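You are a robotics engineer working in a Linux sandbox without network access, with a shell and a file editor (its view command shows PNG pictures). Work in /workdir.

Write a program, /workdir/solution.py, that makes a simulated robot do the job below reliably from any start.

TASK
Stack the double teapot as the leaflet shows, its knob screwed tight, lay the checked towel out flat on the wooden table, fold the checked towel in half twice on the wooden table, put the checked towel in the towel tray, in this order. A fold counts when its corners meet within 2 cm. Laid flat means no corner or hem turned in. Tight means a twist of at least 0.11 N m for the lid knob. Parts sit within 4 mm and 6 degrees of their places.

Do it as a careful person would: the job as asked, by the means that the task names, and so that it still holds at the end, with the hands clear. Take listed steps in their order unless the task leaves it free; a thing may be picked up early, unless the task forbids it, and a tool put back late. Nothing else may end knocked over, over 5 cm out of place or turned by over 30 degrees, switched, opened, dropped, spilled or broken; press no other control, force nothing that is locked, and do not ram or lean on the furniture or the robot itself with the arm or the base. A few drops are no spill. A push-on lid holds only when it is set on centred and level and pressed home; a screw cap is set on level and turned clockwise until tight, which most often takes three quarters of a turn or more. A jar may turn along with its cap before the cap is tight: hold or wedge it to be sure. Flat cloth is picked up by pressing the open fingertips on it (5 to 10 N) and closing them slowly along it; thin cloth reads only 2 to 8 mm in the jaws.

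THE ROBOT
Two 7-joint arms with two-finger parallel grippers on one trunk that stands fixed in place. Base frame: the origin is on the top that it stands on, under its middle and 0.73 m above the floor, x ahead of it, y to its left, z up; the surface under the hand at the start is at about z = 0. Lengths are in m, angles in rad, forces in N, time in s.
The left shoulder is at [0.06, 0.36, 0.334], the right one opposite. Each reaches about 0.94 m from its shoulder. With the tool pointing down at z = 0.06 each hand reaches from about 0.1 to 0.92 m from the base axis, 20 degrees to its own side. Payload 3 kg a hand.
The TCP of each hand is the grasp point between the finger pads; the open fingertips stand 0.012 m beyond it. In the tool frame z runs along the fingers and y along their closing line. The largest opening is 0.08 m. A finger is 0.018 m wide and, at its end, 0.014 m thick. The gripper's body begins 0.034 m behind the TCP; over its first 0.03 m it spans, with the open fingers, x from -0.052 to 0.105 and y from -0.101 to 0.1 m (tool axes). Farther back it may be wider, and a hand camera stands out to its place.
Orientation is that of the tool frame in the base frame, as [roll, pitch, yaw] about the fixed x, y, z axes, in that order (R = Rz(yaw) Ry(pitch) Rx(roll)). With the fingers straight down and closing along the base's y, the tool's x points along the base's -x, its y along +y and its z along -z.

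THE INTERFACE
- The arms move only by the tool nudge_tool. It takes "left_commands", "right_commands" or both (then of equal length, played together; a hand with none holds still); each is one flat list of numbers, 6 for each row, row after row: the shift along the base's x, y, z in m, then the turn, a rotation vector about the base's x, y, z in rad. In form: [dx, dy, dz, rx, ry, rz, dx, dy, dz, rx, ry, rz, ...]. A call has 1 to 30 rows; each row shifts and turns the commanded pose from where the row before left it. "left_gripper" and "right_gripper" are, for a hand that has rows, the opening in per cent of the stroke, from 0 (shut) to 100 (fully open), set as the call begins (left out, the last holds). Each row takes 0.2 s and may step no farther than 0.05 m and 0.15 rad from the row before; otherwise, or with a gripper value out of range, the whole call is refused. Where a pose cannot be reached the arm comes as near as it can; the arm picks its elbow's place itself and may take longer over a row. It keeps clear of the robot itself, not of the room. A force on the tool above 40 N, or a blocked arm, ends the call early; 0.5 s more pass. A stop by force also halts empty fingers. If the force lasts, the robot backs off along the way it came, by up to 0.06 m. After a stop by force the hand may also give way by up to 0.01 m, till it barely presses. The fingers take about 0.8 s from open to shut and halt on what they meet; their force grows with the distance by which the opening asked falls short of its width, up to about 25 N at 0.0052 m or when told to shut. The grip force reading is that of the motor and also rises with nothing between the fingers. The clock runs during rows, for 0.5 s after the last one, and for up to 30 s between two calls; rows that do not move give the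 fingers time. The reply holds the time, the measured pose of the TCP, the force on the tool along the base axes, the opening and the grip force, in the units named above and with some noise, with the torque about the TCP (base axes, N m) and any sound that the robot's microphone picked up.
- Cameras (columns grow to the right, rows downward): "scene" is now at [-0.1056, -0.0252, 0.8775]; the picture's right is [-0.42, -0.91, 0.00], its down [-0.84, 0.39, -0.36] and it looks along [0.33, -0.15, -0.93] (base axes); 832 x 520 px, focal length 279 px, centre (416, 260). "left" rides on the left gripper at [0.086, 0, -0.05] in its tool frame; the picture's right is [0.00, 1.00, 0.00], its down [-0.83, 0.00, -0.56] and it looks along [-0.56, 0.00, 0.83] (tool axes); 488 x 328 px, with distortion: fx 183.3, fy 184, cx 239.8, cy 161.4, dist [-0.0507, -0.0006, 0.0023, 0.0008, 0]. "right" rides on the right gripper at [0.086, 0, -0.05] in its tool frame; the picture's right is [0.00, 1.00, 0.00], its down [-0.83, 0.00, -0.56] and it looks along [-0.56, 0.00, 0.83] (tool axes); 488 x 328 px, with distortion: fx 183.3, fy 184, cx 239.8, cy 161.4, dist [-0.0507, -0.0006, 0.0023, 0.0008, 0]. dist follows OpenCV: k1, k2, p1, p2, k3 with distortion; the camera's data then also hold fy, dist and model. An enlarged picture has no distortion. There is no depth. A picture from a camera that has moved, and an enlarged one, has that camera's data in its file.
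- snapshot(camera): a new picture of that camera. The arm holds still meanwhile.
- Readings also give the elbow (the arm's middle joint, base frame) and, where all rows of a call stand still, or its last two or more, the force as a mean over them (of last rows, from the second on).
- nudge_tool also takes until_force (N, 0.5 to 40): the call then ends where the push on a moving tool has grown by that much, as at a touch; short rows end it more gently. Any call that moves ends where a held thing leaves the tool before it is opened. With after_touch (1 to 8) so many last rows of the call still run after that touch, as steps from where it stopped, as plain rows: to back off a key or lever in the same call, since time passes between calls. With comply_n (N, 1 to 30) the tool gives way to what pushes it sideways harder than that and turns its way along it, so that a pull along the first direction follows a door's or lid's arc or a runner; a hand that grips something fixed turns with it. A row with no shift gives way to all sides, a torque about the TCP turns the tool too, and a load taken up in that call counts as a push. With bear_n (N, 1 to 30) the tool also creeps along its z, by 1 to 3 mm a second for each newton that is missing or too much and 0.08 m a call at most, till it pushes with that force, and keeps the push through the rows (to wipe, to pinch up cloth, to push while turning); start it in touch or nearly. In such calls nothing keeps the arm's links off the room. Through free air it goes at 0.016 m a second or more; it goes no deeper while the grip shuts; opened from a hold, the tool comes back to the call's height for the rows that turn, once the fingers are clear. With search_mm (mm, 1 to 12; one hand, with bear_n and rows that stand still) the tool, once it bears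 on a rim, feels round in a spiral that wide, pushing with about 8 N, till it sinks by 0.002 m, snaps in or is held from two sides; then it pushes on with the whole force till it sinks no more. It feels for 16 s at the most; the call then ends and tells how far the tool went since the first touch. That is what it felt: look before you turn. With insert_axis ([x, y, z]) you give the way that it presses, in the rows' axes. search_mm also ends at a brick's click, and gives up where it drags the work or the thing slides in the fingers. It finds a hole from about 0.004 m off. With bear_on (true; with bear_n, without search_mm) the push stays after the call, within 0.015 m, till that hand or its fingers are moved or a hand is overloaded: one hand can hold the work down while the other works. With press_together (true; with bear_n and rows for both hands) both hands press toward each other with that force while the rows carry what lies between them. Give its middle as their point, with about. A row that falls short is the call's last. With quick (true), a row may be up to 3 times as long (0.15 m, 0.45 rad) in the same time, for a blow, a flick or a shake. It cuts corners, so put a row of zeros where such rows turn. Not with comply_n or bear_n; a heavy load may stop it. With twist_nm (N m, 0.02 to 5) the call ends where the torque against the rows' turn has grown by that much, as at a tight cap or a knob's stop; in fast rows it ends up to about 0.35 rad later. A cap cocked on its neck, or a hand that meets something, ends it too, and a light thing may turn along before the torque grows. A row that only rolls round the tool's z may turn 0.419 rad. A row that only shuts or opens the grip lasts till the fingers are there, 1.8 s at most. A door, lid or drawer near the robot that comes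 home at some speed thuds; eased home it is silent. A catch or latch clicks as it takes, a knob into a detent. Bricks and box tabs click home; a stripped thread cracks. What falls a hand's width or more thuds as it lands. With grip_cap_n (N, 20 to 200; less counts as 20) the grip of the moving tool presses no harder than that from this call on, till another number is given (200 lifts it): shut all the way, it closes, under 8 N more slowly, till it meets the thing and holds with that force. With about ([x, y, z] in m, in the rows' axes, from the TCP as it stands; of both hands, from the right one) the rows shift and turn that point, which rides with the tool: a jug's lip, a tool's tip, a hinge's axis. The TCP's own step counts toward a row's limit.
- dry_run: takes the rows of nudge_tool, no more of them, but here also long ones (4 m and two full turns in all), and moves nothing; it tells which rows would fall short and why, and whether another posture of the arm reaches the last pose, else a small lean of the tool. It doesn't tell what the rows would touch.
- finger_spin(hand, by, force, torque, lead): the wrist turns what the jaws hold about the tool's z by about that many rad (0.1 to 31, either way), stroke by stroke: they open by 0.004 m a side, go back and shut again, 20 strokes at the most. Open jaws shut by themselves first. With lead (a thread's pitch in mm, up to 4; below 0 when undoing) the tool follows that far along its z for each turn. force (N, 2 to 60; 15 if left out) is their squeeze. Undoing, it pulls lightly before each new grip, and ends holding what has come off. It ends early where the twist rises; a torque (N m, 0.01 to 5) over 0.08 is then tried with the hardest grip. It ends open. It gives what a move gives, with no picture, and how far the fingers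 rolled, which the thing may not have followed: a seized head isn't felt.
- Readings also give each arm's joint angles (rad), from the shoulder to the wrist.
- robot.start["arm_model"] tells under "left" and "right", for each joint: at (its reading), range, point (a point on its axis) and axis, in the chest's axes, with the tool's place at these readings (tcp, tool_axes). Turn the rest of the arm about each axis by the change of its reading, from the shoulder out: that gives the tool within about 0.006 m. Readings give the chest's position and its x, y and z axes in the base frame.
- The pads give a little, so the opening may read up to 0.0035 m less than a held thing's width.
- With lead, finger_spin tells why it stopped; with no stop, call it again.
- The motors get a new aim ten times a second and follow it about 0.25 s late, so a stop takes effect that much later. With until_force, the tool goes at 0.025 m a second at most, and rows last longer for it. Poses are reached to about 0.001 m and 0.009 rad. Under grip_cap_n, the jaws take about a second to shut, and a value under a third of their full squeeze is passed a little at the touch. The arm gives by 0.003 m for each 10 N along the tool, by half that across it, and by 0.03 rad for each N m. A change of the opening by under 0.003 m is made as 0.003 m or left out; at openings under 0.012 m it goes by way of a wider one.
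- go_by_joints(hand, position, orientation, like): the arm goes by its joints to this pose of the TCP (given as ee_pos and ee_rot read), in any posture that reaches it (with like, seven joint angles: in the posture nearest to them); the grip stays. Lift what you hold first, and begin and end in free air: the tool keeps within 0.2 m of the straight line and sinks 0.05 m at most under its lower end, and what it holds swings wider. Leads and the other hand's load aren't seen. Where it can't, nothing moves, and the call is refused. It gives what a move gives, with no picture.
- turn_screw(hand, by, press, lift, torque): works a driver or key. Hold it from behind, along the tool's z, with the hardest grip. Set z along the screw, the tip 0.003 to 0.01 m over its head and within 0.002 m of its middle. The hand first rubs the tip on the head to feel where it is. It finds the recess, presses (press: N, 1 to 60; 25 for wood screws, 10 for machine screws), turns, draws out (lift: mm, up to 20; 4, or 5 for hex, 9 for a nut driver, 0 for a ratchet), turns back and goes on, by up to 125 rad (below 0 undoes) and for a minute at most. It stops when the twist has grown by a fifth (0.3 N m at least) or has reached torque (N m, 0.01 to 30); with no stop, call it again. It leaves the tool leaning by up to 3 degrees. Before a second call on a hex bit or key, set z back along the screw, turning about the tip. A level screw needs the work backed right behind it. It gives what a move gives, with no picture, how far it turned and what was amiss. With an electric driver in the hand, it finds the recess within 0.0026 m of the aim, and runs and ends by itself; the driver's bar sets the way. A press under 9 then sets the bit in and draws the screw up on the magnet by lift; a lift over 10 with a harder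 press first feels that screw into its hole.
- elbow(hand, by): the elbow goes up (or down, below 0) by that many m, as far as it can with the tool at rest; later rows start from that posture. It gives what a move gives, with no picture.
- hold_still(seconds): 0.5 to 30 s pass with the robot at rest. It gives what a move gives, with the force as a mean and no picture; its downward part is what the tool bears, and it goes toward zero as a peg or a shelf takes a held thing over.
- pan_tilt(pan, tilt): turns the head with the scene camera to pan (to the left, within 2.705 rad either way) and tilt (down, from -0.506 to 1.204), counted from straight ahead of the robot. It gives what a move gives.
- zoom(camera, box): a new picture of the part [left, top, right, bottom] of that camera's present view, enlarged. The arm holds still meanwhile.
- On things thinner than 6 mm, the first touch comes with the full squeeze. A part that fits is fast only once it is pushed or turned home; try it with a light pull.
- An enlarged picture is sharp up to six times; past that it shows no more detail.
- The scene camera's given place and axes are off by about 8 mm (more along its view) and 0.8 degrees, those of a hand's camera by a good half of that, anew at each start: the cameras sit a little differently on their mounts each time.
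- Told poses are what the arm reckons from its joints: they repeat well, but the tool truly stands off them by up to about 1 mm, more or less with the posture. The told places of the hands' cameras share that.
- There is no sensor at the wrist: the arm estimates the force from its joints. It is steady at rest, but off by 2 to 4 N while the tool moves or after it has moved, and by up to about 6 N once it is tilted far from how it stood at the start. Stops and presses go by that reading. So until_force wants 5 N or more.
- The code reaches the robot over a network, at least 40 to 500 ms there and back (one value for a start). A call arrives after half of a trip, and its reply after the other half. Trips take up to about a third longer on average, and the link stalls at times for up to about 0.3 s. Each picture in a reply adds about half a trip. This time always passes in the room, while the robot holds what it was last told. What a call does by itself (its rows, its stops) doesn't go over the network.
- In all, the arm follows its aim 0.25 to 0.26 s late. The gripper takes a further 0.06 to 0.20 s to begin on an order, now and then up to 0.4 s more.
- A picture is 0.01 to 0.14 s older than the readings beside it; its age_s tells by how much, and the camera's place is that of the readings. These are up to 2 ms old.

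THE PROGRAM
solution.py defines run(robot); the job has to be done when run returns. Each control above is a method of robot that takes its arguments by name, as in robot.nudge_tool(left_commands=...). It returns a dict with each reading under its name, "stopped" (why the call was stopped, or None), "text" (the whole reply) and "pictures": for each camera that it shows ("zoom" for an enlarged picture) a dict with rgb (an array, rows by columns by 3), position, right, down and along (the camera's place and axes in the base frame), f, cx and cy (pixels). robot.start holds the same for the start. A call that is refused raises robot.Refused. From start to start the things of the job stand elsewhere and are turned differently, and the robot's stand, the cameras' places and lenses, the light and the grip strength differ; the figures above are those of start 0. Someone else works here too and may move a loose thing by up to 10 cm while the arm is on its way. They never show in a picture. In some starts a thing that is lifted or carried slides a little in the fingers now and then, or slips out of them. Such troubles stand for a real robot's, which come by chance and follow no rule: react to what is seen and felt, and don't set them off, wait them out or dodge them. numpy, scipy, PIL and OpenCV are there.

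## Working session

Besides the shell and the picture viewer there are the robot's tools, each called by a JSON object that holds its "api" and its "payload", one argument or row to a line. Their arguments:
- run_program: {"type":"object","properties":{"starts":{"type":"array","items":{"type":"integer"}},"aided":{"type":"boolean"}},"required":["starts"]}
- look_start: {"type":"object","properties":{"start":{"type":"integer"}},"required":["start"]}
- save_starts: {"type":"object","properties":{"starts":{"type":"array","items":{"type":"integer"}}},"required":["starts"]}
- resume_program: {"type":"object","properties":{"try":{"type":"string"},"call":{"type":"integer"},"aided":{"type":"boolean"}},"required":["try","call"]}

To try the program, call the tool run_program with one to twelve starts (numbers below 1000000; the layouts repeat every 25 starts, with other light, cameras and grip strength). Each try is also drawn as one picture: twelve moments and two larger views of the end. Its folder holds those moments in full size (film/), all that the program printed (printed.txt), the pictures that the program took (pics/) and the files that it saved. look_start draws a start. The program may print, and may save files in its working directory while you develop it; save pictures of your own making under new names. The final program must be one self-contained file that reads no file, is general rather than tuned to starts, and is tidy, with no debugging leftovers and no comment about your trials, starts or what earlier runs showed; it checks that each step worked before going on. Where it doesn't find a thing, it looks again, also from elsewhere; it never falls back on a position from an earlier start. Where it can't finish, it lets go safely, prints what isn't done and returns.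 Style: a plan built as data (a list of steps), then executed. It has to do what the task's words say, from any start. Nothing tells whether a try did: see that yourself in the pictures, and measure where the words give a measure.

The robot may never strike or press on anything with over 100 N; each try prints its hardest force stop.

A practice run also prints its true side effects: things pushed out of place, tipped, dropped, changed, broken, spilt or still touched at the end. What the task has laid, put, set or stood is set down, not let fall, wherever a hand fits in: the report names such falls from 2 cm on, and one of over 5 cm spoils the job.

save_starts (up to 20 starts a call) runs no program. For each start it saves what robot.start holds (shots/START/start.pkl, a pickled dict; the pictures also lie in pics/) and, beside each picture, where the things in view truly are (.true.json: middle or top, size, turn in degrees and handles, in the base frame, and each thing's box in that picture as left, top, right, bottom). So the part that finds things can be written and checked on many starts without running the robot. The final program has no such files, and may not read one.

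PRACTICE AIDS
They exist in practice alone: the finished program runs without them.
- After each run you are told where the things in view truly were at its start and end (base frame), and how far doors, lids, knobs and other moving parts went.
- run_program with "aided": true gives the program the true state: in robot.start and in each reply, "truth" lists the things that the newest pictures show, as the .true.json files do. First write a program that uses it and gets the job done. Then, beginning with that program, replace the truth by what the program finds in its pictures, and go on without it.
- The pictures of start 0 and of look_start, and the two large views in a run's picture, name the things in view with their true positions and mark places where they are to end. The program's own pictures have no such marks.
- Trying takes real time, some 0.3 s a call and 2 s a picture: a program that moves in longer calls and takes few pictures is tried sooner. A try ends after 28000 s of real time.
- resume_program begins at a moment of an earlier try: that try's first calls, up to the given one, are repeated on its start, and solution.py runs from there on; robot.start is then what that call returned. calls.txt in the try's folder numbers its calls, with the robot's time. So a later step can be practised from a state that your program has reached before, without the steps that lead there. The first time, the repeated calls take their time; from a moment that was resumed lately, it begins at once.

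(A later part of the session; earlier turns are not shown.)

```bash
cd /workdir; cat runs/179_start128/log.txt | cut -c1-220 | head -70; ls runs/179_start128; cat src/d_shapes.py
```

```text
48    spike in row 15 (right han 21
48 TROUBLE move parts that would  | stopped in row 15 (right hand): the force on the tool passed its limit at 40 N (the readin c16-21
67 TROUBLE move parts that would  | the collar is no longer where it was c25-31
92 TROUBLE move parts that would  | the fingers met something above the collar c35-45
118 TROUBLE move parts that would  | the fingers met something above the collar c49-59
calls.txt
film
film.png
joints.txt
log.txt
mount.json
pics
printed.txt
solution.py
# ---------------------------------------------------------------- the things' shapes (sizes in mm)

AROUND = heading(np.arange(64) * np.pi / 32)
BOARD_TOP = 0.010


def circles(*profile, every=1):
    """Points on circles given as (radius, height)."""
    return np.vstack([(r * AROUND[::every] + h * UP) / 1000 for r, h in profile])


def line(*corners):
    """Points along a line through corners given as (x, height)."""
    return np.vstack([np.linspace([a[0], 0, a[1]], [b[0], 0, b[1]], 4) for a, b in zip(corners, corners[1:])]) / 1000


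def tube(points, radius):
    return (points[:, None] + radius / 1000 * np.vstack([np.eye(3), -np.eye(3)])).reshape(-1, 3)


def ball(middle, radius):
    return middle + radius * unit(box([-1] * 3, [1] * 3).tolist() + np.vstack([np.eye(3), -np.eye(3)]).tolist())


def axes_tilted(*tilts):
    """Upright, and all round at each of these tilts in degrees."""
    return [UP] + [np.cos(rad(tilt)) * UP + np.sin(rad(tilt)) * way for tilt in tilts for way in AROUND[::8 if tilt < 12 else 4 if tilt < 45 else 2]]


# edges: (number of probes, points of a convex piece), from the top down; colours: (class, points); hulls: convex
# pieces that make it up; axes: the ways it may lean; limbs: the colours that tell how it is turned.
class Kind:
    def __init__(self, name, edges, colours, hulls, axes, limbs=()):
        self.name, self.edges, self.colours, self.hulls, self.axes, self.limbs = name, edges, colours, hulls, axes, limbs
        self.solid = np.vstack(hulls)
        self.height = self.solid[:, 2].max()
        self.centre, self.radius = UP * self.height / 2, norm(hulls[0][:, :2]).max()

    def resting(self, middle, axis=UP):
        """Its pose with its middle above a point, its lowest point between the table's and the board's top."""
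        R = swing(UP, axis)
        return Pose(at_height(middle - R @ self.centre, BOARD_TOP / 2 - (self.solid @ R[2]).min()), R)


def pot(name, rim, body, handle, spout, axes):
    edges = [(50, circles(rim[0])), (50, circles(rim[1])), (60, circles(*body))]
    hulls = [circles((0.7 * body[0][0], 0), *body, *rim, every=2)] + np.split(tube(handle, 11), 3) + np.split(tube(spout, 11), 3)
    return Kind(name, edges, [("blue", circles(*body[3:], every=4)), ("cool", circles((0.6 * rim[0][0], rim[0][1]), every=8))],
                hulls, axes, [("grey", handle[2:9]), ("blue", spout[2:])])


KETTLE = pot("kettle", [(41.8, 100), (45.45, 100)], [(66, 18), (71, 38), (70, 49), (67.5, 58), (61, 69), (52, 79)],
             line((72, 81), (98, 84), (109, 73), (109, 29)), line((-78, 37), (-94, 51), (-99, 71), (-105, 91)), [UP])
TEAPOT = pot("teapot", [(27, 79), (30, 79)], [(47, 20), (53, 33), (52, 41), (49, 49), (43, 56), (36, 62)],
             line((54, 59), (74, 60), (82, 51), (82, 23)), line((-62, 35), (-70, 49), (-72, 60), (-75, 69)), axes_tilted(8, 16))
STRAINER = Kind("strainer",
                [(50, circles((29.5, 55))), (40, circles((27.2, 55))), (40, circles((22.75, 44))),
                 (40, circles((29.5, 46), (29.5, 55))), (40, circles((21, 0), (23, 44)))],
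                [("grey", circles((12, 42), (0, 30), every=8))],
                [circles((21, 0), (22, 22), (29.5, 46), (29.5, 55), every=4)], axes_tilted(8, 16, 79))
LID = Kind("lid", [(24, circles((2.2, 21), (2.2, 39))), (70, circles((29.7, 15))), (50, circles((29.7, 7), (29.7, 15)))],
           [("blue", circles((13, 20), (22, 17), every=8))],
           [circles((26, 0), (29.7, 15), (15, 20), every=4), circles((2, 21), (2, 30), (2, 39), every=16)], axes_tilted(8, 16, 24))
COLLAR = Kind("collar", [(60, circles((14.2, 8))), (20, circles((4, 8))), (20, circles((3.3, 6.1)))],
              [("grey", circles((9, 8), every=4))], [circles((14.2, 0), (14.2, 8), every=4)], axes_tilted(10, 20, 32))
KNOB = Kind("knob", [(30, circles((8, 20))), (40, circles((12.5, 16))), (50, circles((12.3, 0), (12.5, 16)))],
            [("dark", circles((3, 20), (7, 20), (10, 18), every=8))], [circles((12.5, 0), (12.5, 16), (8, 20), every=4)], axes_tilted(11, 24, 90))


def turned_over(kind):
    """The pose that leads from a thing's own frame to that of its underside, and back."""
    return Pose(UP * kind.height, np.diag([1.0, -1, -1]))


def underside(kind, edges, colours, axes):
    """A thing that has fallen over, as a shape of its own whose top is the thing's foot."""
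    over = turned_over(kind)
    return Kind(kind.name, [(count, carry(over, points)) for count, points in edges], [(name, carry(over, points)) for name, points in colours],
                [carry(over, hull) for hull in kind.hulls], axes)


UNDERSIDES = {
    TEAPOT: underside(TEAPOT, [(70, circles((47, 8), (51, 20), (53, 33), (52, 41), (49, 49), (43, 56), (36, 62))), (40, circles((30, 64), (30, 79))),
                               (20, circles((40, 0), (40, 8)))], [("blue", circles((30, 38), every=4))], axes_tilted(50, 65, 85)),
    STRAINER: underside(STRAINER, [(50, circles((21, 0))), (30, circles((21, 0), (23, 44))), (50, circles((29.5, 46), (29.5, 55)))],
                        [("grey", circles((5, 0), (14, 0), every=8))], axes_tilted(8, 16))}


def sheet(corner, first, second, step):
    """Points that cover a parallelogram."""
    a, b = (np.linspace(0, 1, int(norm(side) / step) + 2) for side in (np.array(first), np.array(second)))
    return (np.array(corner) + a[:, None, None] * first + b[:, None] * second).reshape(-1, 3)


BOARD_HALF = np.array([0.16, 0.145])
BOARD_EDGES = [(160, box([*-BOARD_HALF, BOARD_TOP], [*BOARD_HALF, BOARD_TOP])[::2])]
LEAFLET_FACE = np.array([-0.0965, 0, 0.265])
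LEAFLET_SOLID = np.vstack([sheet([x, -0.21, 0], [0, 0.42, 0], LEAFLET_FACE * [way, 1, 1], 0.025) for x, way in ((0, 1), (-0.193, -1))])
LEAFLET_COLOURS = [("light", np.vstack([np.linspace([0, -0.2, 0], [0, 0.2, 0], 11) + share * LEAFLET_FACE for share in (0.03, 0.3)])),
                   ("wood", np.vstack([np.linspace([0.01, -0.2, 0], [0.01, 0.2, 0], 11), box([-0.01, -0.225, 0], [0, 0.225, 0])]))]
TRAY_HALF, TRAY_TOP = np.array([0.1025, 0.135]), 0.03
TRAY_RIM = np.vstack([np.linspace(a, b, 25) for a, b in itertools.combinations(box([*-TRAY_HALF, TRAY_TOP], [*TRAY_HALF, TRAY_TOP])[::2], 2)
                      if (a == b).sum() == 2])


def tilt_of(pose):
    return angle_between(pose.R[:, 2], UP)
```

```bash
cd /workdir; cat dev/x_w.py; cat dev/x_whole.py; cat mx; cat mk; cat s3; cat dev/jj
```

```text
import json
_D={}
def rec(sc,label,**k):
    if 'checked towel' not in _TR: return
    T=sc.table; B=np.array([T.along,T.out,UP]).T; f=lambda p:np.round(1000*np.asarray(p)@B,1).tolist()
    _D.setdefault(label,[]).append(dict(C=f(truth()),top=_TR['checked towel']['top_z'],l=f(sc.left.pose.p),r=f(sc.right.pose.p),g=[sc.left.gap,sc.right.gap],c=_N[0],t=sc.rig.state['t'],**{a:f(b) for a,b in k.items()})); json.dump(_D,open('data.json','w'))
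def stage(sc,label):
    if label=='stretched' and HANG: C=tiny(sc); log('  stretched',ts(C),sc.left.reading('wrist_force'),sc.right.reading('wrist_force'))
    if label=='doubled' and HANG: C=tiny(sc); log('  hang',ts(C[0]-C[3]),ts(C[1]-C[2]))
    if label not in('held 2','half','end','hung','held 4','in','free'): return
    if label!='free': sc.right.rig.call('zoom',camera='right',box=[0,0,488,328])
    rec(sc,label)
def seen(sc,corner,b): sc.corner=corner; rec(sc,'seen',corner=corner,beyond=b)
_wrap('look_at_towel',lambda r,sc,*a:rec(sc,'look',quad=r))
def towel_only(robot,*more):
    sc=fake_scene(robot)
    carry_out(sc,[Step('lay',lay_flat,(),2),Step('fold once',fold_once,(),1),Step('fold again',fold_twice,(),1)]+[Step(f.__name__,f,(),1) for f in more])
    return sc
_lies=lies
def lies(sc,form):
    # loose teapot parts lie beside the towel only in towel-only runs
    if form is SPREAD or not LOOSE: return _lies(sc,form)
    m=Outline.misfit; Outline.misfit=lambda *a:0
    try: return _lies(sc,form)
    finally: Outline.misfit=m
LOOSE=True
def _crease(r,sc,hem,other):
    a,b=hem
    if 'checked towel' in _TR:
        C=truth(); k=[norm(C-p).argmin() for p in (a,b)]; u=level(C[k[1]]-C[k[0]]); d=r-C[k].mean(0); log('  e%+.1f'%(1000*d@u*np.sign(u@sc.table.along)))
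_wrap('crease_end',_crease)
HANG=1
LOOSE=False; HANG=0
_stage1=stage
def stage(sc,label):
    if label not in ('end','free'): return
    _stage1(sc,label)
    if label=='free' and 'checked towel' in _TR: C=truth(); log('  TRAY',spread(C),ts(C-C[2]*[1,1,0]),_TR['checked towel']['top_z'],'c%d'%_N[0])
def _surveyed(r,sc):
    json.dump([sc.right.mount.tolist(),sc.right.wood.tolist()],open('mount.json','w'))
    bad=[k.name+_err(k,p) for k,p in sc.things.items() if _NAMES[k.name] in _TR and norm(carry(p,k.centre)-_TR[_NAMES[k.name]]['centre'])>0.012]
    if bad: log('  survey',*bad)
_trouble_with2=trouble_with; _T=[0]
class Stop(Exception): pass
def trouble_with(scene,name,action,*a):
    t=_trouble_with2(scene,name,action,*a)
    if t is None and name=='find the things': _surveyed(None,scene)
    if t is not None and ('towel' in name):
        _T[0]+=1
        if _T[0]>5: raise Stop
    if t is not None and 'nowhere' in str(t):
        _T[0]+=3
        if _T[0]>5: raise Stop
    return t
_run=run
def run(robot):
    try: _run(robot)
    except Stop: pass
#!/bin/bash
cd /workdir; python dev/gen.py; ./mk dev/x_dbg.py dev/x_state.py dev/x_t.py "$@" dev/x_e.py
#!/bin/bash
# mk [extras...]: build solution.py from src (plus development files)
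cd /workdir; cat src/[a-z]_*.py "$@" > solution.py; python -m py_compile solution.py
#!/usr/bin/env python
# s3 RUN: one compact block per start
import sys,glob,re
for d in sorted(glob.glob('/workdir/runs/%s_start*'%sys.argv[1]),key=lambda d:int(d.split('start')[1])):
    out=[]; last=None
    for l in open(d+'/log.txt'):
        l=l.strip(); m=None
        if 'TROUBLE' in l: m='\n   !'+re.sub(r'^\d+ TROUBLE ','',l)[:130]+'\n   '
        elif 'survey' in l or 'Error' in l or 'Traceback' in l: m=l[:100]
        elif 'meet' in l or 'at its end' in l: m='<'+re.search(r'call \d+',l).group(0)+(' meet>' if 'meet' in l else ' limit>')
        elif ' TRAY ' in l: m='TRAY '+l.split('TRAY ')[1].split()[0]
        elif ' F2 ' in l: m='F2:'+l.split(' F2 ')[1].split()[0]
        elif ' F1 ' in l: m='F1'+''.join(l.split(' F1 ')[1].split()[:2])+'w'+'/'.join(re.search(r'\[(\d+) +\d+ +(\d+)',l).groups()) if not any(o.startswith('F1') for o in out[-3:]) else None
        elif re.search(r' e[+-]\d',l): m=l.split()[-1]
        elif ' open ' in l: m='open'+l.split(' open ')[1].split()[0]
        if m and m!=last: out.append(m)
        last=m or last
    print(d.split('start')[1],' '.join(out[:int(sys.argv[2]) if len(sys.argv)>2 else 22]).replace('\n    \n','\n'))
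#!/usr/bin/env python
# jj RUN_start a b [L|R|LR]: joints and TCP in table coordinates
import sys,numpy as np
st=int(sys.argv[1].split('start')[1])%25; B=np.array([[0,-1,0],[1,0,0],[0,0,1]]) if st in(2,10,16,24) else np.array([[.70711,-.70711,0],[.70711,.70711,0],[0,0,1]]); f=lambda p:str(np.round(1000*B@p).astype(int).tolist()).replace(' ','')
for l in open('/workdir/runs/%s/joints.txt'%sys.argv[1]):
    a=np.array(l.split(),float)
    if int(sys.argv[2])<=a[0]<=int(sys.argv[3]):
        print(int(a[0]),*[h+' '+' '.join('%.1f'%x for x in a[j:j+7])+' '+f(a[p:p+3])+' el'+f(a[e:e+3])+' g%.1f'%(100*a[g]) for h,j,p,e,g in(('L',1,15,21,27),('R',8,18,24,28)) if h in (sys.argv[4:] or ['LR'])[0]])
```

```bash
cd /workdir; dev/jj 179_start128 14 47 R; sed -n 14,47p runs/179_start128/calls.txt | cut -c1-200; ls runs/179_start128/pics | head -50; cat dev/x_dbg.py | head -80
```

```text
15 R 0.1 0.2 -0.1 2.1 0.0 0.8 1.1 [694,204,210] el[397,-95,622] g80.0
17 R 0.0 0.9 -0.1 1.2 0.1 1.0 1.0 [841,323,119] el[508,6,453] g80.0
19 R 0.1 1.1 -0.1 0.9 0.1 1.2 1.1 [832,373,118] el[510,26,403] g80.0
21 R -0.2 1.1 0.3 1.1 -0.2 0.7 -0.8 [833,368,39] el[549,-15,397] g80.0
22 R -0.2 1.1 0.3 1.1 -0.2 0.7 -0.8 [833,368,39] el[549,-15,398] g80.0
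23 R -0.2 1.0 0.3 1.2 -0.2 0.8 -0.8 [834,359,78] el[547,-27,431] g80.0
24 R -0.2 1.0 0.3 1.2 -0.2 0.8 -0.8 [834,359,78] el[548,-26,431] g80.0
25 R -0.2 1.0 0.3 1.2 -0.2 0.8 -0.8 [834,359,78] el[548,-26,431] g80.0
26 R -0.1 1.1 0.2 0.8 -0.2 1.2 -0.6 [852,360,116] el[532,8,390] g80.0
28 R -0.0 1.1 0.2 1.0 -0.2 1.1 -0.5 [790,395,115] el[511,19,418] g80.0
30 R -0.1 1.2 0.2 0.9 -0.2 1.0 -0.7 [833,373,40] el[533,11,365] g80.0
32 R -0.1 1.2 0.2 0.9 -0.2 1.0 -0.7 [833,373,40] el[533,11,365] g80.0
33 R -0.1 1.1 0.2 1.0 -0.2 1.0 -0.7 [833,371,77] el[532,6,397] g80.0
34 R -0.1 1.1 0.2 1.0 -0.2 1.0 -0.7 [833,371,77] el[532,6,397] g80.0
35 R -0.1 1.1 0.2 1.0 -0.2 1.0 -0.7 [832,371,77] el[532,6,397] g80.0
36 R -0.1 1.1 0.2 0.8 -0.2 1.2 -0.6 [852,360,116] el[532,8,390] g80.0
38 R -0.0 1.1 0.2 1.0 -0.2 1.1 -0.5 [791,397,114] el[511,21,416] g80.0
40 R -0.1 1.2 0.2 0.9 -0.2 1.0 -0.7 [832,373,39] el[533,11,367] g80.0
42 R -0.1 1.2 0.2 0.9 -0.2 1.0 -0.7 [832,371,37] el[532,12,364] g47.1
43 R -0.1 1.3 0.2 0.8 -0.2 1.0 -0.7 [833,373,24] el[531,15,350] g46.8
44 R -0.1 1.3 0.2 0.8 -0.2 1.0 -0.7 [834,373,24] el[532,14,351] g46.8
45 R -0.1 1.3 0.2 0.9 -0.2 1.0 -0.7 [833,372,24] el[532,14,352] g46.8
46 R -0.1 1.3 0.2 0.9 -0.2 1.0 -0.7 [833,372,24] el[532,14,352] g62.0
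47 R -0.1 1.2 0.2 0.9 -0.2 1.0 -0.7 [832,371,63] el[531,9,386] g62.0
14 19.7 s zoom
15 24.2 s nudge_tool
16 24.5 s zoom
17 34.5 s nudge_tool
18 34.7 s zoom
19 36.2 s nudge_tool
20 36.4 s zoom
21 48.1 s nudge_tool
22 49.0 s nudge_tool
23 50.5 s nudge_tool
24 51.5 s nudge_tool
25 53.0 s nudge_tool
26 55.1 s nudge_tool
27 55.3 s zoom
28 57.6 s nudge_tool
29 57.8 s zoom
30 66.7 s nudge_tool
31 66.9 s zoom
32 68.2 s nudge_tool
33 69.7 s nudge_tool
34 70.7 s nudge_tool
35 72.2 s nudge_tool
36 74.2 s nudge_tool
37 74.4 s zoom
38 75.9 s nudge_tool
39 76.1 s zoom
40 85.2 s nudge_tool
41 85.4 s zoom
42 87.9 s nudge_tool
43 89.8 s nudge_tool
44 91.2 s nudge_tool
45 92.5 s nudge_tool
46 93.6 s nudge_tool
47 95.1 s nudge_tool
000_left.json
000_left.png
000_right.json
000_right.png
000_scene.json
000_scene.png
002_zoom.json
002_zoom.png
005_zoom.json
005_zoom.png
006_zoom.json
006_zoom.png
007_zoom.json
007_zoom.png
008_zoom.json
008_zoom.png
009_zoom.json
009_zoom.png
011_zoom.json
011_zoom.png
014_zoom.json
014_zoom.png
016_zoom.json
016_zoom.png
019_zoom.json
019_zoom.png
022_zoom.json
022_zoom.png
024_zoom.json
024_zoom.png
033_zoom.json
033_zoom.png
035_zoom.json
035_zoom.png
038_zoom.json
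038_zoom.png
045_zoom.json
045_zoom.png
047_zoom.json
047_zoom.png
050_zoom.json
050_zoom.png
062_zoom.json
062_zoom.png
064_zoom.json
064_zoom.png
067_zoom.json
067_zoom.png


# ---- development tracing
import time as _time, traceback as _tb
np.set_printoptions(precision=4, suppress=True, linewidth=170)
VERBOSE = 0
def print(*a): pass
_JL = open('joints.txt','w'); _LOG = open('log.txt', 'w'); _S = []; _TR = {}
_NAMES = dict(kettle='enamel kettle', teapot='enamel teapot', strainer='tea strainer', lid='teapot lid', knob='lid knob', collar='knob collar')
def log(*a):
    __import__('builtins').print('%.0f' % float(_S[0].rig.state['t']) if _S else '', *a, file=_LOG, flush=True)
def _mm(v): return '(' + ' '.join('%.1f' % (1000 * x) for x in v) + ')'
def _err(kind, pose):
    t = _TR.get(_NAMES[kind.name])
    if not t: return ''
    d = carry(pose, kind.centre) - t['centre']
    if kind.limbs: d += heading(rad(t['yaw'])) * (0.003 if kind is TEAPOT else 0.0017)
    return 'err' + _mm(d) + ' tilt %.0f/%s' % (np.degrees(tilt_of(pose)), t['tilt'])
_Scene_init = Scene.__init__
def _init(self, robot):
    if 'arm_model' not in robot.start:
        robot.start['arm_model'] = {'left': {'point': [[0.06, 0.36, 0]]}, 'right': {'point': [[0.06, -0.36, 0]]}}; robot.start['chest position'] = [0, 0, 0.334]
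    _Scene_init(self, robot); _S.append(self)
Scene.__init__ = _init
_call = Rig.call; _N = [0, 0]
def _traced_call(self, control, **kw):
    r = _call(self, control, **kw); _N[0] += 1; _N[1] += control == 'zoom'
    if 'right_joint angles' in r: __import__('builtins').print(_N[0],*np.round(np.r_[r['left_joint angles'],r['right_joint angles'],r['left_ee_pos'],r['right_ee_pos'],r['left_elbow'],r['right_elbow'],r['left_finger_gap']*10,r['right_finger_gap']*10,r['left_wrist_force'][2],r['right_wrist_force'][2]],3),file=_JL,flush=True)
    for t in r.get('truth') or []: _TR[t['name']] = t
    extra = [x for x in r['text'].split('\n') if 'heard' in x or 'short' in x or 'reach' in x]
    if r['stopped'] and 'limit at 40' in r['stopped']: log('   spike',r['stopped'][8:28],_N[0])
    elif (r['stopped'] and 'as was asked' not in r['stopped']) or extra: log('   call', _N[0], str(r['stopped'])[8:80], [x[:5] + x[x.rfind('(row'):][:75] for x in extra], r.get('right_ee_pos'))
    return r
Rig.call = _traced_call
def _wrap(name, show):
    f = globals()[name]
    def g(*a, **k):
        t0 = _time.process_time(); r = f(*a, **k); m = show(r, *a, **k)
        if m: log(name, m, '[c%d p%d %.1fs]' % (_N[0], _N[1], _time.process_time() - t0))
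        return r
    globals()[name] = g
if 0: _wrap('fit', lambda r, kind, poses, views, span, rise=1, *a, **k: None if span == 0.015 or span == 0.016 else '%s %.2f %s %s' % (kind.name, r[0], _mm(r[1].p), _err(kind, r[1])))
if 0: _wrap('calibrate', lambda r, s: _mm(s.right.mount))
if 0: _wrap('detect', lambda r, kind, *a: kind.name + str([(round(float(q), 2), p.p[:2].round(3).tolist()) for q, p in r]))
if VERBOSE: _wrap('choose_grasp', lambda r, s, kind, pose, things, leans=0, *a, **k: None if leans == (0,) else kind.name + (' None' if r is None else ' lean %.0f tilt %.0f roll %.0f' % (np.degrees(angle_between(-r.R[:, 2], pose.R[:, 2])), np.degrees(angle_between(r.R[:, 2], -UP)), np.degrees(s.right.roll(r)))))
if VERBOSE: _wrap('pick', lambda r, s, kind, tool: 'gap %.4f' % s.right.gap)
if VERBOSE: _wrap('feel_way', lambda r, arm, g, *a, **k: '%s dz %.1f' % (r, 1000 * (arm.pose.p[2] - g.p[2])))
if VERBOSE: _wrap('set_down', lambda r, s, g: _mm(s.right.pose.p))
if VERBOSE: _wrap('seen_in_hand', lambda r, s, v: _err(s.right.load.kind, compose(s.right.pose, s.right.load.pose)))
_trouble_with = trouble_with
def trouble_with(scene, name, action, *a):
    t0 = _N[0]; t = _trouble_with(scene, name, action, *a)
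    if t is not None: log('TROUBLE', name[:22], '|', str(t)[:90], 'c%d-%d' % (t0, _N[0]))
    elif name not in ('backing off', 'letting go'): _OK.append('%s c%d' % (name.split()[2 if name.startswith('put the') or name.startswith('set') else 0], _N[0])); _done(scene, name)
    return t
_OK = []
def _done(scene, name):
    if name.startswith('screw') or name.endswith('the tray'): log('ok', *_OK); _OK.clear()
_allows = Rig.allows
def _traced_allows(self, paths): _N[0] += 1; return _allows(self, paths)
Rig.allows = _traced_allows
```

```bash
cd /workdir; cat dev/x_t.py; cat dev/zp; grep -n "def hand_boxes" -A14 src/*.py
```

```text
# ---- towel harness
_L={0: [0.5923, 0.0338, 0.3231], 1: [0.6083, -0.0785, 0.3212], 2: [0.4851, -0.0084, 0.3271], 3: [0.6003, -0.0188, 0.306], 4: [0.6047, 0.0371, 0.3303], 5: [0.4834, -0.0389, 0.3798], 6: [0.6394, 0.0254, 0.3905], 7: [0.5347, 0.0123, 0.3251], 8: [0.5367, -0.0232, 0.3087], 9: [0.5669, 0.0525, 0.3565], 10: [0.557, -0.0549, 0.3454], 11: [0.5328, 0.0478, 0.3874], 12: [0.5755, 0.0202, 0.2984], 13: [0.6123, 0.01, 0.343], 14: [0.4835, -0.0402, 0.3624], 15: [0.6558, 0.0258, 0.3743], 16: [0.6169, -0.0519, 0.2944], 17: [0.5571, -0.0508, 0.3551], 18: [0.5583, -0.0457, 0.3456], 19: [0.5971, -0.0014, 0.3179], 20: [0.5279, -0.0221, 0.2838], 21: [0.4845, 0.0264, 0.3851], 22: [0.5513, -0.0948, 0.3177], 23: [0.4846, 0.0174, 0.3115], 24: [0.5566, -0.0557, 0.3205]}
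def which(robot): return min(_L,key=lambda s:np.linalg.norm(np.array(_L[s])-robot.start['left_ee_pos']))
def ts(p):
    T=_S[0].table; return str(np.round(np.asarray(p)@np.array([T.along,T.out,UP]).T*1000).astype(int).tolist()).replace(' ','')
def truth(): return np.array(_TR['checked towel']['own_corners'])
def spread(C): return int(1000*max(norm(a-b) for a in C for b in C))
def _look(r,sc,*a):
    m='%.4f %s mis %.0f c%d'%(sc.outline.area,np.round(1000*sides_of(r)).astype(int),1000*sc.outline.misfit(r),_N[0])
    if 'checked towel' in _TR:
        C=truth(); A=sc.outline.area
        if A>0.09: m+=' open %s top %s z %s'%(_TR['checked towel']['lies_open'],_TR['checked towel']['top_z'],(1000*C[[0,3],2]).astype(int))
        elif norm(C[0]-C[3])<0.08 and norm(C[0]-C[1])>0.3: m+=' F1 %s %s e%.0f'%(ts(C[0]-C[3]),ts(C[1]-C[2]),1000*sc.table.edge)
        elif spread(C)<250: m+=' F2 %d %s z%.0f'%(spread(C),ts(C-C[2]*[1,1,0]),1000*_TR['checked towel']['top_z'])
    if sc.outline.area>0.075 or 'F' in m or sc.outline.area<0.05: log('  see',m)
_wrap('look_at_towel',_look)
_wrap('pinch',lambda r,sc,g,*a:log('  pinch',*['%s %.1f %s'%(a.name[0],1000*a.gap,a.noted) for a in g]))
def note(g):
    for a in g: a.noted='(F%.0f z%.1f)'%(a.reading('wrist_force')[2],1000*(a.pose.p[2]-g[a].p[2]))
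_wrap('slide',lambda r,sc,p,*a:log('  slide',ts(p[-1].p-p[0].p)))
def peek(a): a.rig.call('zoom',camera=a.name,box=[120,110,360,271])
def quick_survey(sc):
    PARTS.clear(); survey(sc); T=sc.table
    if 0: log('edge err %.0f facing %.1f'%(1000*(T.edge-np.array(_TR['wooden table']['top'])@T.out-0.395),np.degrees(T.facing)+90-_TR['wooden table']['yaw']),'tray',sc.tray is not None and ts(sc.tray.p-at_height(_TR['towel tray'].get('top',_TR['towel tray'].get('centre')),0)),'leaflet',sc.leaflet is not None)
    sc.right.go(within_reach(sc.right,Pose(at_height(sc.right.pose.p,0.3),sc.right.pose.R))); sc.things=finished_stack(sc)
def fake_scene(robot,n=None):
    """scene from the truth of start n (< 25); calibrates the camera unless an earlier run did"""
    n=which(robot) if n is None else n; w=_W[n%25]; sc=Scene(robot); sc.n=n; P=lambda k,z=0,a=0:Pose(at_height(w[k],z),turned(rad(w[k][2]+a)))
    tb=sc.table=Table.__new__(Table); f=rad(w['table'][2]-90); tb.facing=f; tb.out,tb.along=heading(f),heading(f-np.pi/2); tb.edge=P('table').p@tb.out+0.402
    sc.board=P('board',0,-90); l=P('leaflet',0,-90); sc.leaflet=shifted(l,l.R@[0.0965,0,0]); sc.tray=P('tray'); k=P('kettle',BOARD_TOP); sc.things[KETTLE]=shifted(k,0.0017*k.R[:,0])
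    if n in _M: sc.right.mount,sc.right.wood=np.array(_M[n][0]),np.array(_M[n][1])
    else:
        sc.travel(sc.left,PARKED,gap=STROKE); sc.travel(sc.right,overhead(sc,in_lane(sc,0.25,0)),gap=STROKE); look(sc.right); calibrate(sc)
        __import__('json').dump([sc.right.mount.tolist(),sc.right.wood.tolist()],open('mount.json','w'))
        sc.right.go(within_reach(sc.right,Pose(at_height(sc.right.pose.p,0.3),sc.right.pose.R)))
    for kind in STACK: sc.things[kind]=seat_of(kind,sc.things)
    sc.towel=in_lane(sc,0.2,0); return sc
def tiny(sc,at=None,r=0.2):
    P=getattr(sc,'cam',None) or sc.rig.call('snapshot',camera='scene')['pictures']['scene']; sc.cam=P
    d=(sc.towel if at is None else at)-np.array(P['position']); z=d@P['along']; u=P['f']*(d@P['right'])/z+P['cx']; v=P['f']*(d@P['down'])/z+P['cy']; r=P['f']*r/z
    sc.rig.call('zoom',camera='scene',box=[int(x) for x in (max(u-1.6*r,0),max(v-r,0),u+1.6*r,v+r)]); return truth()
def resumed(robot,back=0.14):
    n,name=_R[min(_R,key=lambda t:abs(t-robot.start['t']))]; sc=fake_scene(robot,n); sc.towel=in_lane(sc,back,0); log('from',name); return sc
def state(sc,label,arm=None):
    C=tiny(sc,r=0.16); o=getattr(sc,'origin',None)
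    if o is None: o=sc.origin=C[0]*[1,1,0]
    log('  ',label,spread(C),ts(C-o)); return C
def packet(robot,n):
    sc=fake_scene(robot,n); sc.towel=in_lane(sc,0.14,0); return sc
def shove(sc,arm,start,way,steps,gap,cam=None,label='push',z=0.0005):
    cam=way if cam is None else cam
    grip=max((grip_at(start,cam*s) for s in (1,-1)),key=lambda g:-abs(arm.roll(g)))
    sc.travel(arm,shifted(grip,UP*0.03),gap=gap); press_on(arm,grip,0); arm.nudge(UP*z,1)
    for d in steps:
        persist(arm.go,shifted(arm.pose,way*d),speed=0.03); state(sc,label)
    peek(arm)
    arm.go(shifted(arm.pose,-way*0.008),within_reach(arm,shifted(arm.pose,UP*0.05-way*0.008)),speed=0.1)
def rel(sc,label,o=None):
    C=tiny(sc,r=0.2); log('  ',label,ts(C-(sc.right.pose.p*[1,1,0] if o is None else o))); return C
def seen(sc,corner):
    sc.corner=corner
    if 'checked towel' in _TR: C=truth(); log('  corner',ts(C[2:]-corner),'held',ts(C[:2]-sc.right.pose.p))
def stage(sc,label):
    if label not in STAGES: return
    sc.right.rig.call('zoom',camera='right',box=[0,30,488,358-30]) if label in('held','up','down','free') else peek(sc.right)
    if 'checked towel' in _TR: C=truth(); o=getattr(sc,'corner',C[2]*[1,1,0]); log('  ',label,spread(C),ts(C-o),'tcp',ts(min(sc.arms,key=lambda a:norm(a.pose.p-o)).pose.p-o))
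def probe(sc,label):
    if not getattr(sc,'probing',0): return
    sc.right.rig.call('zoom',camera='right',box=[60,70,420,312]); C=truth()
    log('  ',label,ts(C-sc.base),'F%.0f z%.1f'%(sc.right.reading('wrist_force')[2],1000*(sc.right.pose.p[2]-TIPS)))
STAGES=('held',)
#!/usr/bin/env python
# zp RUN:start:call,... : montage of the zoom pictures taken at (or last before) these calls
import sys,glob,cv2,numpy as np
ims=[]
for a in sys.argv[1:]:
    run,st,cs=a.split(':'); d='/workdir/runs/%s_start%s'%(run,st)
    pics=sorted(glob.glob(d+'/pics/*_zoom.png')); z=[int(l.split()[0]) for l in open(d+'/calls.txt') if l[0].isdigit() and l.split()[-1]=='zoom'][-len(pics):]
    for c in cs.split(','):
        k=max(i for i,x in enumerate(z) if x<=int(c)); print(st,z[k],pics[k][-12:-9],end='; '); im=cv2.imread(pics[k]); ims.append(cv2.resize(np.clip(im*(100/im.mean()),0,255).astype(np.uint8),(366,246)))
ims+=[0*ims[0]]*(-len(ims)%3)
cv2.imwrite('/workdir/pics/m0.png',np.vstack([np.hstack(ims[i:i+3]) for i in range(0,len(ims),3)]))
src/c_view.py:131:def hand_boxes(gap):
src/c_view.py-132-    """The hand as boxes (low and high corners) in the tool's frame; the fingers come first."""
src/c_view.py-133-    fingers = [((-wide, gap / 2, back), (wide, gap / 2 + thick, front))
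src/c_view.py-134-               for wide, thick, back, front in ((0.009, 0.016, -0.01, 0.012), (0.011, 0.027, -0.034, -0.01))]
src/c_view.py-135-    fingers += [((low[0], -high[1], low[2]), (high[0], -low[1], high[2])) for low, high in fingers]
src/c_view.py-136-    return np.array(fingers + [((-0.027, -0.101, -0.11), (0.027, 0.101, -0.034)), ((-0.052, -0.02, -0.11), (0, 0.02, -0.034)),
src/c_view.py-137-                               ((0, -0.025, -0.11), (0.112, 0.025, -0.034)), ((-0.046, -0.046, -0.2), (0.046, 0.046, -0.11))])
src/c_view.py-138-
src/c_view.py-139-
src/c_view.py-140-def box(low, high):
src/c_view.py-141-    return np.array(list(itertools.product(*zip(low, high))))
src/c_view.py-142-
src/c_view.py-143-
src/c_view.py-144-def look(arm, points=None):
src/c_view.py-145-    """An enlarged picture of the points, or of all in sight, by the arm's camera."""
```

```bash
cd /workdir; dev/zp 179:128:18,20,27,29,31,41; cat runs/179_start128/printed.txt | cut -c1-400 | head -40
```

```text
128 18 022; 128 20 024; 128 27 033; 128 29 035; 128 31 038; 128 41 050; 
```

View /workdir/pics/m0.png

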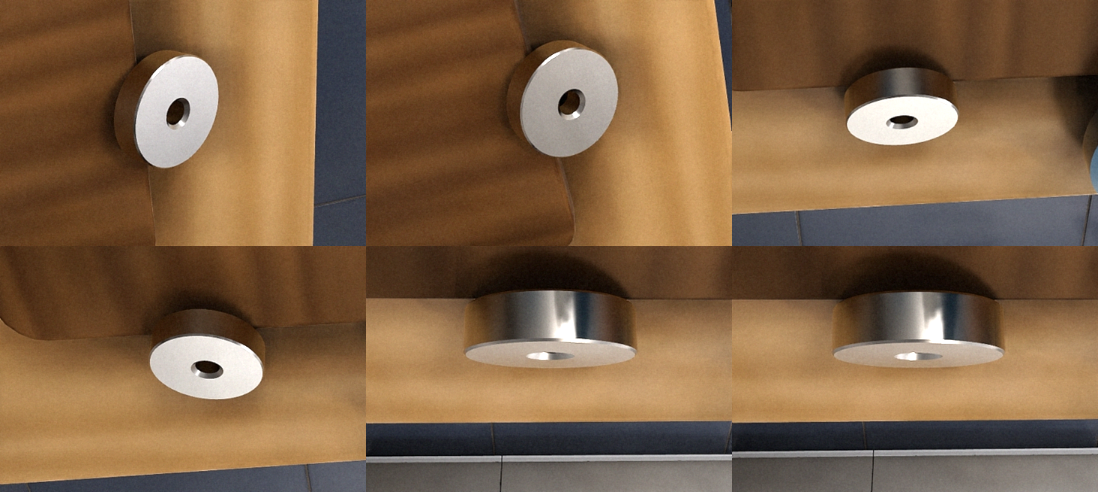

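```bash
cd /workdir; cat dev/mock.py; cat dev/mock2.py | head -40; ls shots | head -40 | tr '\n' ' '; cat runs/179_start128/pics/050_zoom.json
```

```text
"""Planner test without vision or physics: python dev/mock.py [layouts]"""
import sys; sys.path.insert(0,'/workdir/dev')
import lib; from lib import *
from truth import truth,start
G=lib.__dict__; exec(open('/workdir/src/z_plan.py').read(),G)
N={KETTLE:'enamel kettle',TEAPOT:'enamel teapot',STRAINER:'tea strainer',LID:'teapot lid',KNOB:'lid knob',COLLAR:'knob collar'}
class Bot:
    class Refused(Exception): pass
    def __init__(s,st): s.start={k:v for k,v in st.items() if k!='pictures'}; s.st=dict(s.start); s.rows=0; s.out=0
    def go_by_joints(s,**a): return {}
    def nudge_tool(s,**a):
        for h in('left','right'):
            if h+'_commands' not in a: continue
            p=np.array(s.st[h+'_ee_pos']); R=Rotation.from_euler('xyz',s.st[h+'_ee_rot']).as_matrix(); arm=getattr(s.scene,h)
            for r in np.reshape(a[h+'_commands'],(-1,6)):
                assert norm(r[:3])<=0.05 and (norm(r[3:])<=0.15 or norm(r[3:5])<1e-9 and abs(r[5])<=0.419),r
                p=p+r[:3]; R=turn(r[3:])@R; s.rows+=1; s.out=max(s.out,arm.joints(Pose(p,R))[2]-0.712)
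            s.st[h+'_ee_pos']=p; s.st[h+'_ee_rot']=Rotation.from_matrix(R).as_euler('xyz')
            if h+'_gripper' in a:
                g=a[h+'_gripper']*0.0008
                if g==0:
                    k=min(s.scene.things,key=lambda k:norm(carry(s.scene.things[k],UP*(HANDLING[k].touch if k in HANDLING else 9))-p)); g=HANDLING[k].width
                s.st[h+'_finger_gap']=g
        return dict(s.st,stopped=None,text='')
def build(n,rng,jitter=0):
    T=truth(n); b=Bot(start(n)); sc=b.scene=Scene(b); sy=rad(T['wooden table']['yaw']-90)
    tb=Table.__new__(Table); tb.facing=sy; tb.out,tb.along=heading(sy),heading(sy-np.pi/2); c=np.array(T['wooden table']['top']); tb.edge=c@tb.out+0.395
    tb.top=(abs((GRID-c)@tb.out)<0.395)&(abs((GRID-c)@tb.along)<0.69); sc.table=tb
    sc.board=Pose(at_height(T['drying board']['centre'],0),turned(rad(T['drying board']['yaw']-90)))
    t=T['teapot leaflet']; R=turned(rad(t['yaw']-90)); sc.leaflet=Pose(at_height(t['centre'],0)+R@[0.0965,0,0],R)
    t=T['towel tray']; sc.tray=Pose(at_height(t.get('top',t.get('centre')),0),turned(rad(t['yaw'])))
    for k,m in N.items():
        t=T[m]; c=np.array(t['centre']); l=carry(inverse(sc.board),c); e=abs(l[:2])-BOARD_HALF
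        d=np.r_[np.maximum(e,0)*np.sign(l[:2]),0] if (e>0).all() else np.eye(3)[e.argmax()]*np.sign(l[e.argmax()]); d=sc.board.R@unit(d)
        if t['tilt']>60: d=heading(rng.uniform(0,7))
        R=swing(UP,np.cos(rad(t['tilt']))*UP+np.sin(rad(t['tilt']))*d)@turned(rad(t['yaw'])); p=c-R@k.centre; p[2]=max(t['foot_top_z'][0],0)-(k.solid@R[2]).min()
        sc.things[k]=Pose(p,R)
    pts=sc.obstacles(); tb.bare=tb.top&(cKDTree(pts[:,:2]).query(GRID[...,:2])[0]>0.015)&(norm(GRID-T['checked towel']['centre'])>0.17)
    return b,sc
def m_inspect(scene,kind,pose): close_views(scene,kind,pose); scene.things[kind]=pose; return True
G.update(look=lambda *a:None,inspect=m_inspect,fit=lambda k,p,*a,**kw:(1,p[0]),seen_in_hand=lambda *a:None,quality=lambda *a:1,feel_way=lambda arm,g,*a,**k:arm.go(g) or True)
_pick=G['pick']; notes=[]
def m_pick(sc,k,tool):
    notes.append('%s%.0f/%.0f'%(k.name[:2],np.degrees(angle_between(-tool.R[:,2],sc.things[k].R[:,2])),np.degrees(angle_between(tool.R[:,2],-UP)))); _pick(sc,k,tool)
G['pick']=m_pick
if __name__=='__main__':
    import time
    for i,n in enumerate([int(a) for a in sys.argv[1:]] or range(25)):
        b,sc=build(n,np.random.default_rng(i)); notes.clear(); t0=time.time()
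        sc.rig.follow({sc.right:[overhead(sc,sc.things[KETTLE].p,0.25)]}); b.out=0
        try:
            for step in G['PLAN'][1:7]: step.action(sc,*step.arguments)
        except Trouble as t: notes.append('TROUBLE '+str(t))
        print(n,*notes,'rows',b.rows,'out %.3f'%b.out,'%.0fs'%(time.time()-t0))
import sys; sys.path.insert(0,'/workdir/dev')
from mock import *
import time
def m_gap(self,**a): pass
_nt=Bot.nudge_tool
kind=globals()[sys.argv[1]]; tilt=rad(float(sys.argv[2]))
for i,n in enumerate([18,0,24,3,7,20,2,11][:int(sys.argv[3])]):
    rng=np.random.default_rng(i); b,sc=build(n,rng); notes.clear(); t0=time.time()
    sc.rig.follow({sc.right:[overhead(sc,sc.things[KETTLE].p,0.25)]}); b.out=0
    try:
        if kind is STRAINER: G['stack'](sc,TEAPOT)
        notes.clear()
        d=sc.right.azimuth(sc.things[kind].p)+np.pi+(0,1,-1,1.6,-1.6,2.3,-2.3,3.1)[i]
        R=turned(d)@turn([0,tilt,0])@turned(rad(45)*(1,-1)[i%2]); p=carry(sc.things[kind],kind.centre)
        if kind is TEAPOT:
            u=level(p-sc.things[KETTLE].p); p=p+0.03*u
        sc.things[kind]=lying_at(kind,Pose(at_height(p,0.01*(sc.off_board(p[None])[0]<0)),None),R)
        G['stack'](sc,kind)
    except Trouble as t: notes.append('TROUBLE '+str(t))
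    print(n,*notes,'rows',b.rows,'out %.3f'%b.out,'%.0fs'%(time.time()-t0),flush=True)
0 1 10 11 12 13 14 15 16 17 18 19 2 20 21 22 23 24 3 4 5 6 7 8 9 {"position": [0.7876, -0.3872, 0.0849], "right": [-0.6921, 0.7218, 0.0068], "down": [0.5733, 0.5441, 0.6125], "along": [0.4384, 0.4279, -0.7904], "f": 963.0, "cx": 248.2, "cy": -58.6, "age_s": 0.078}
```

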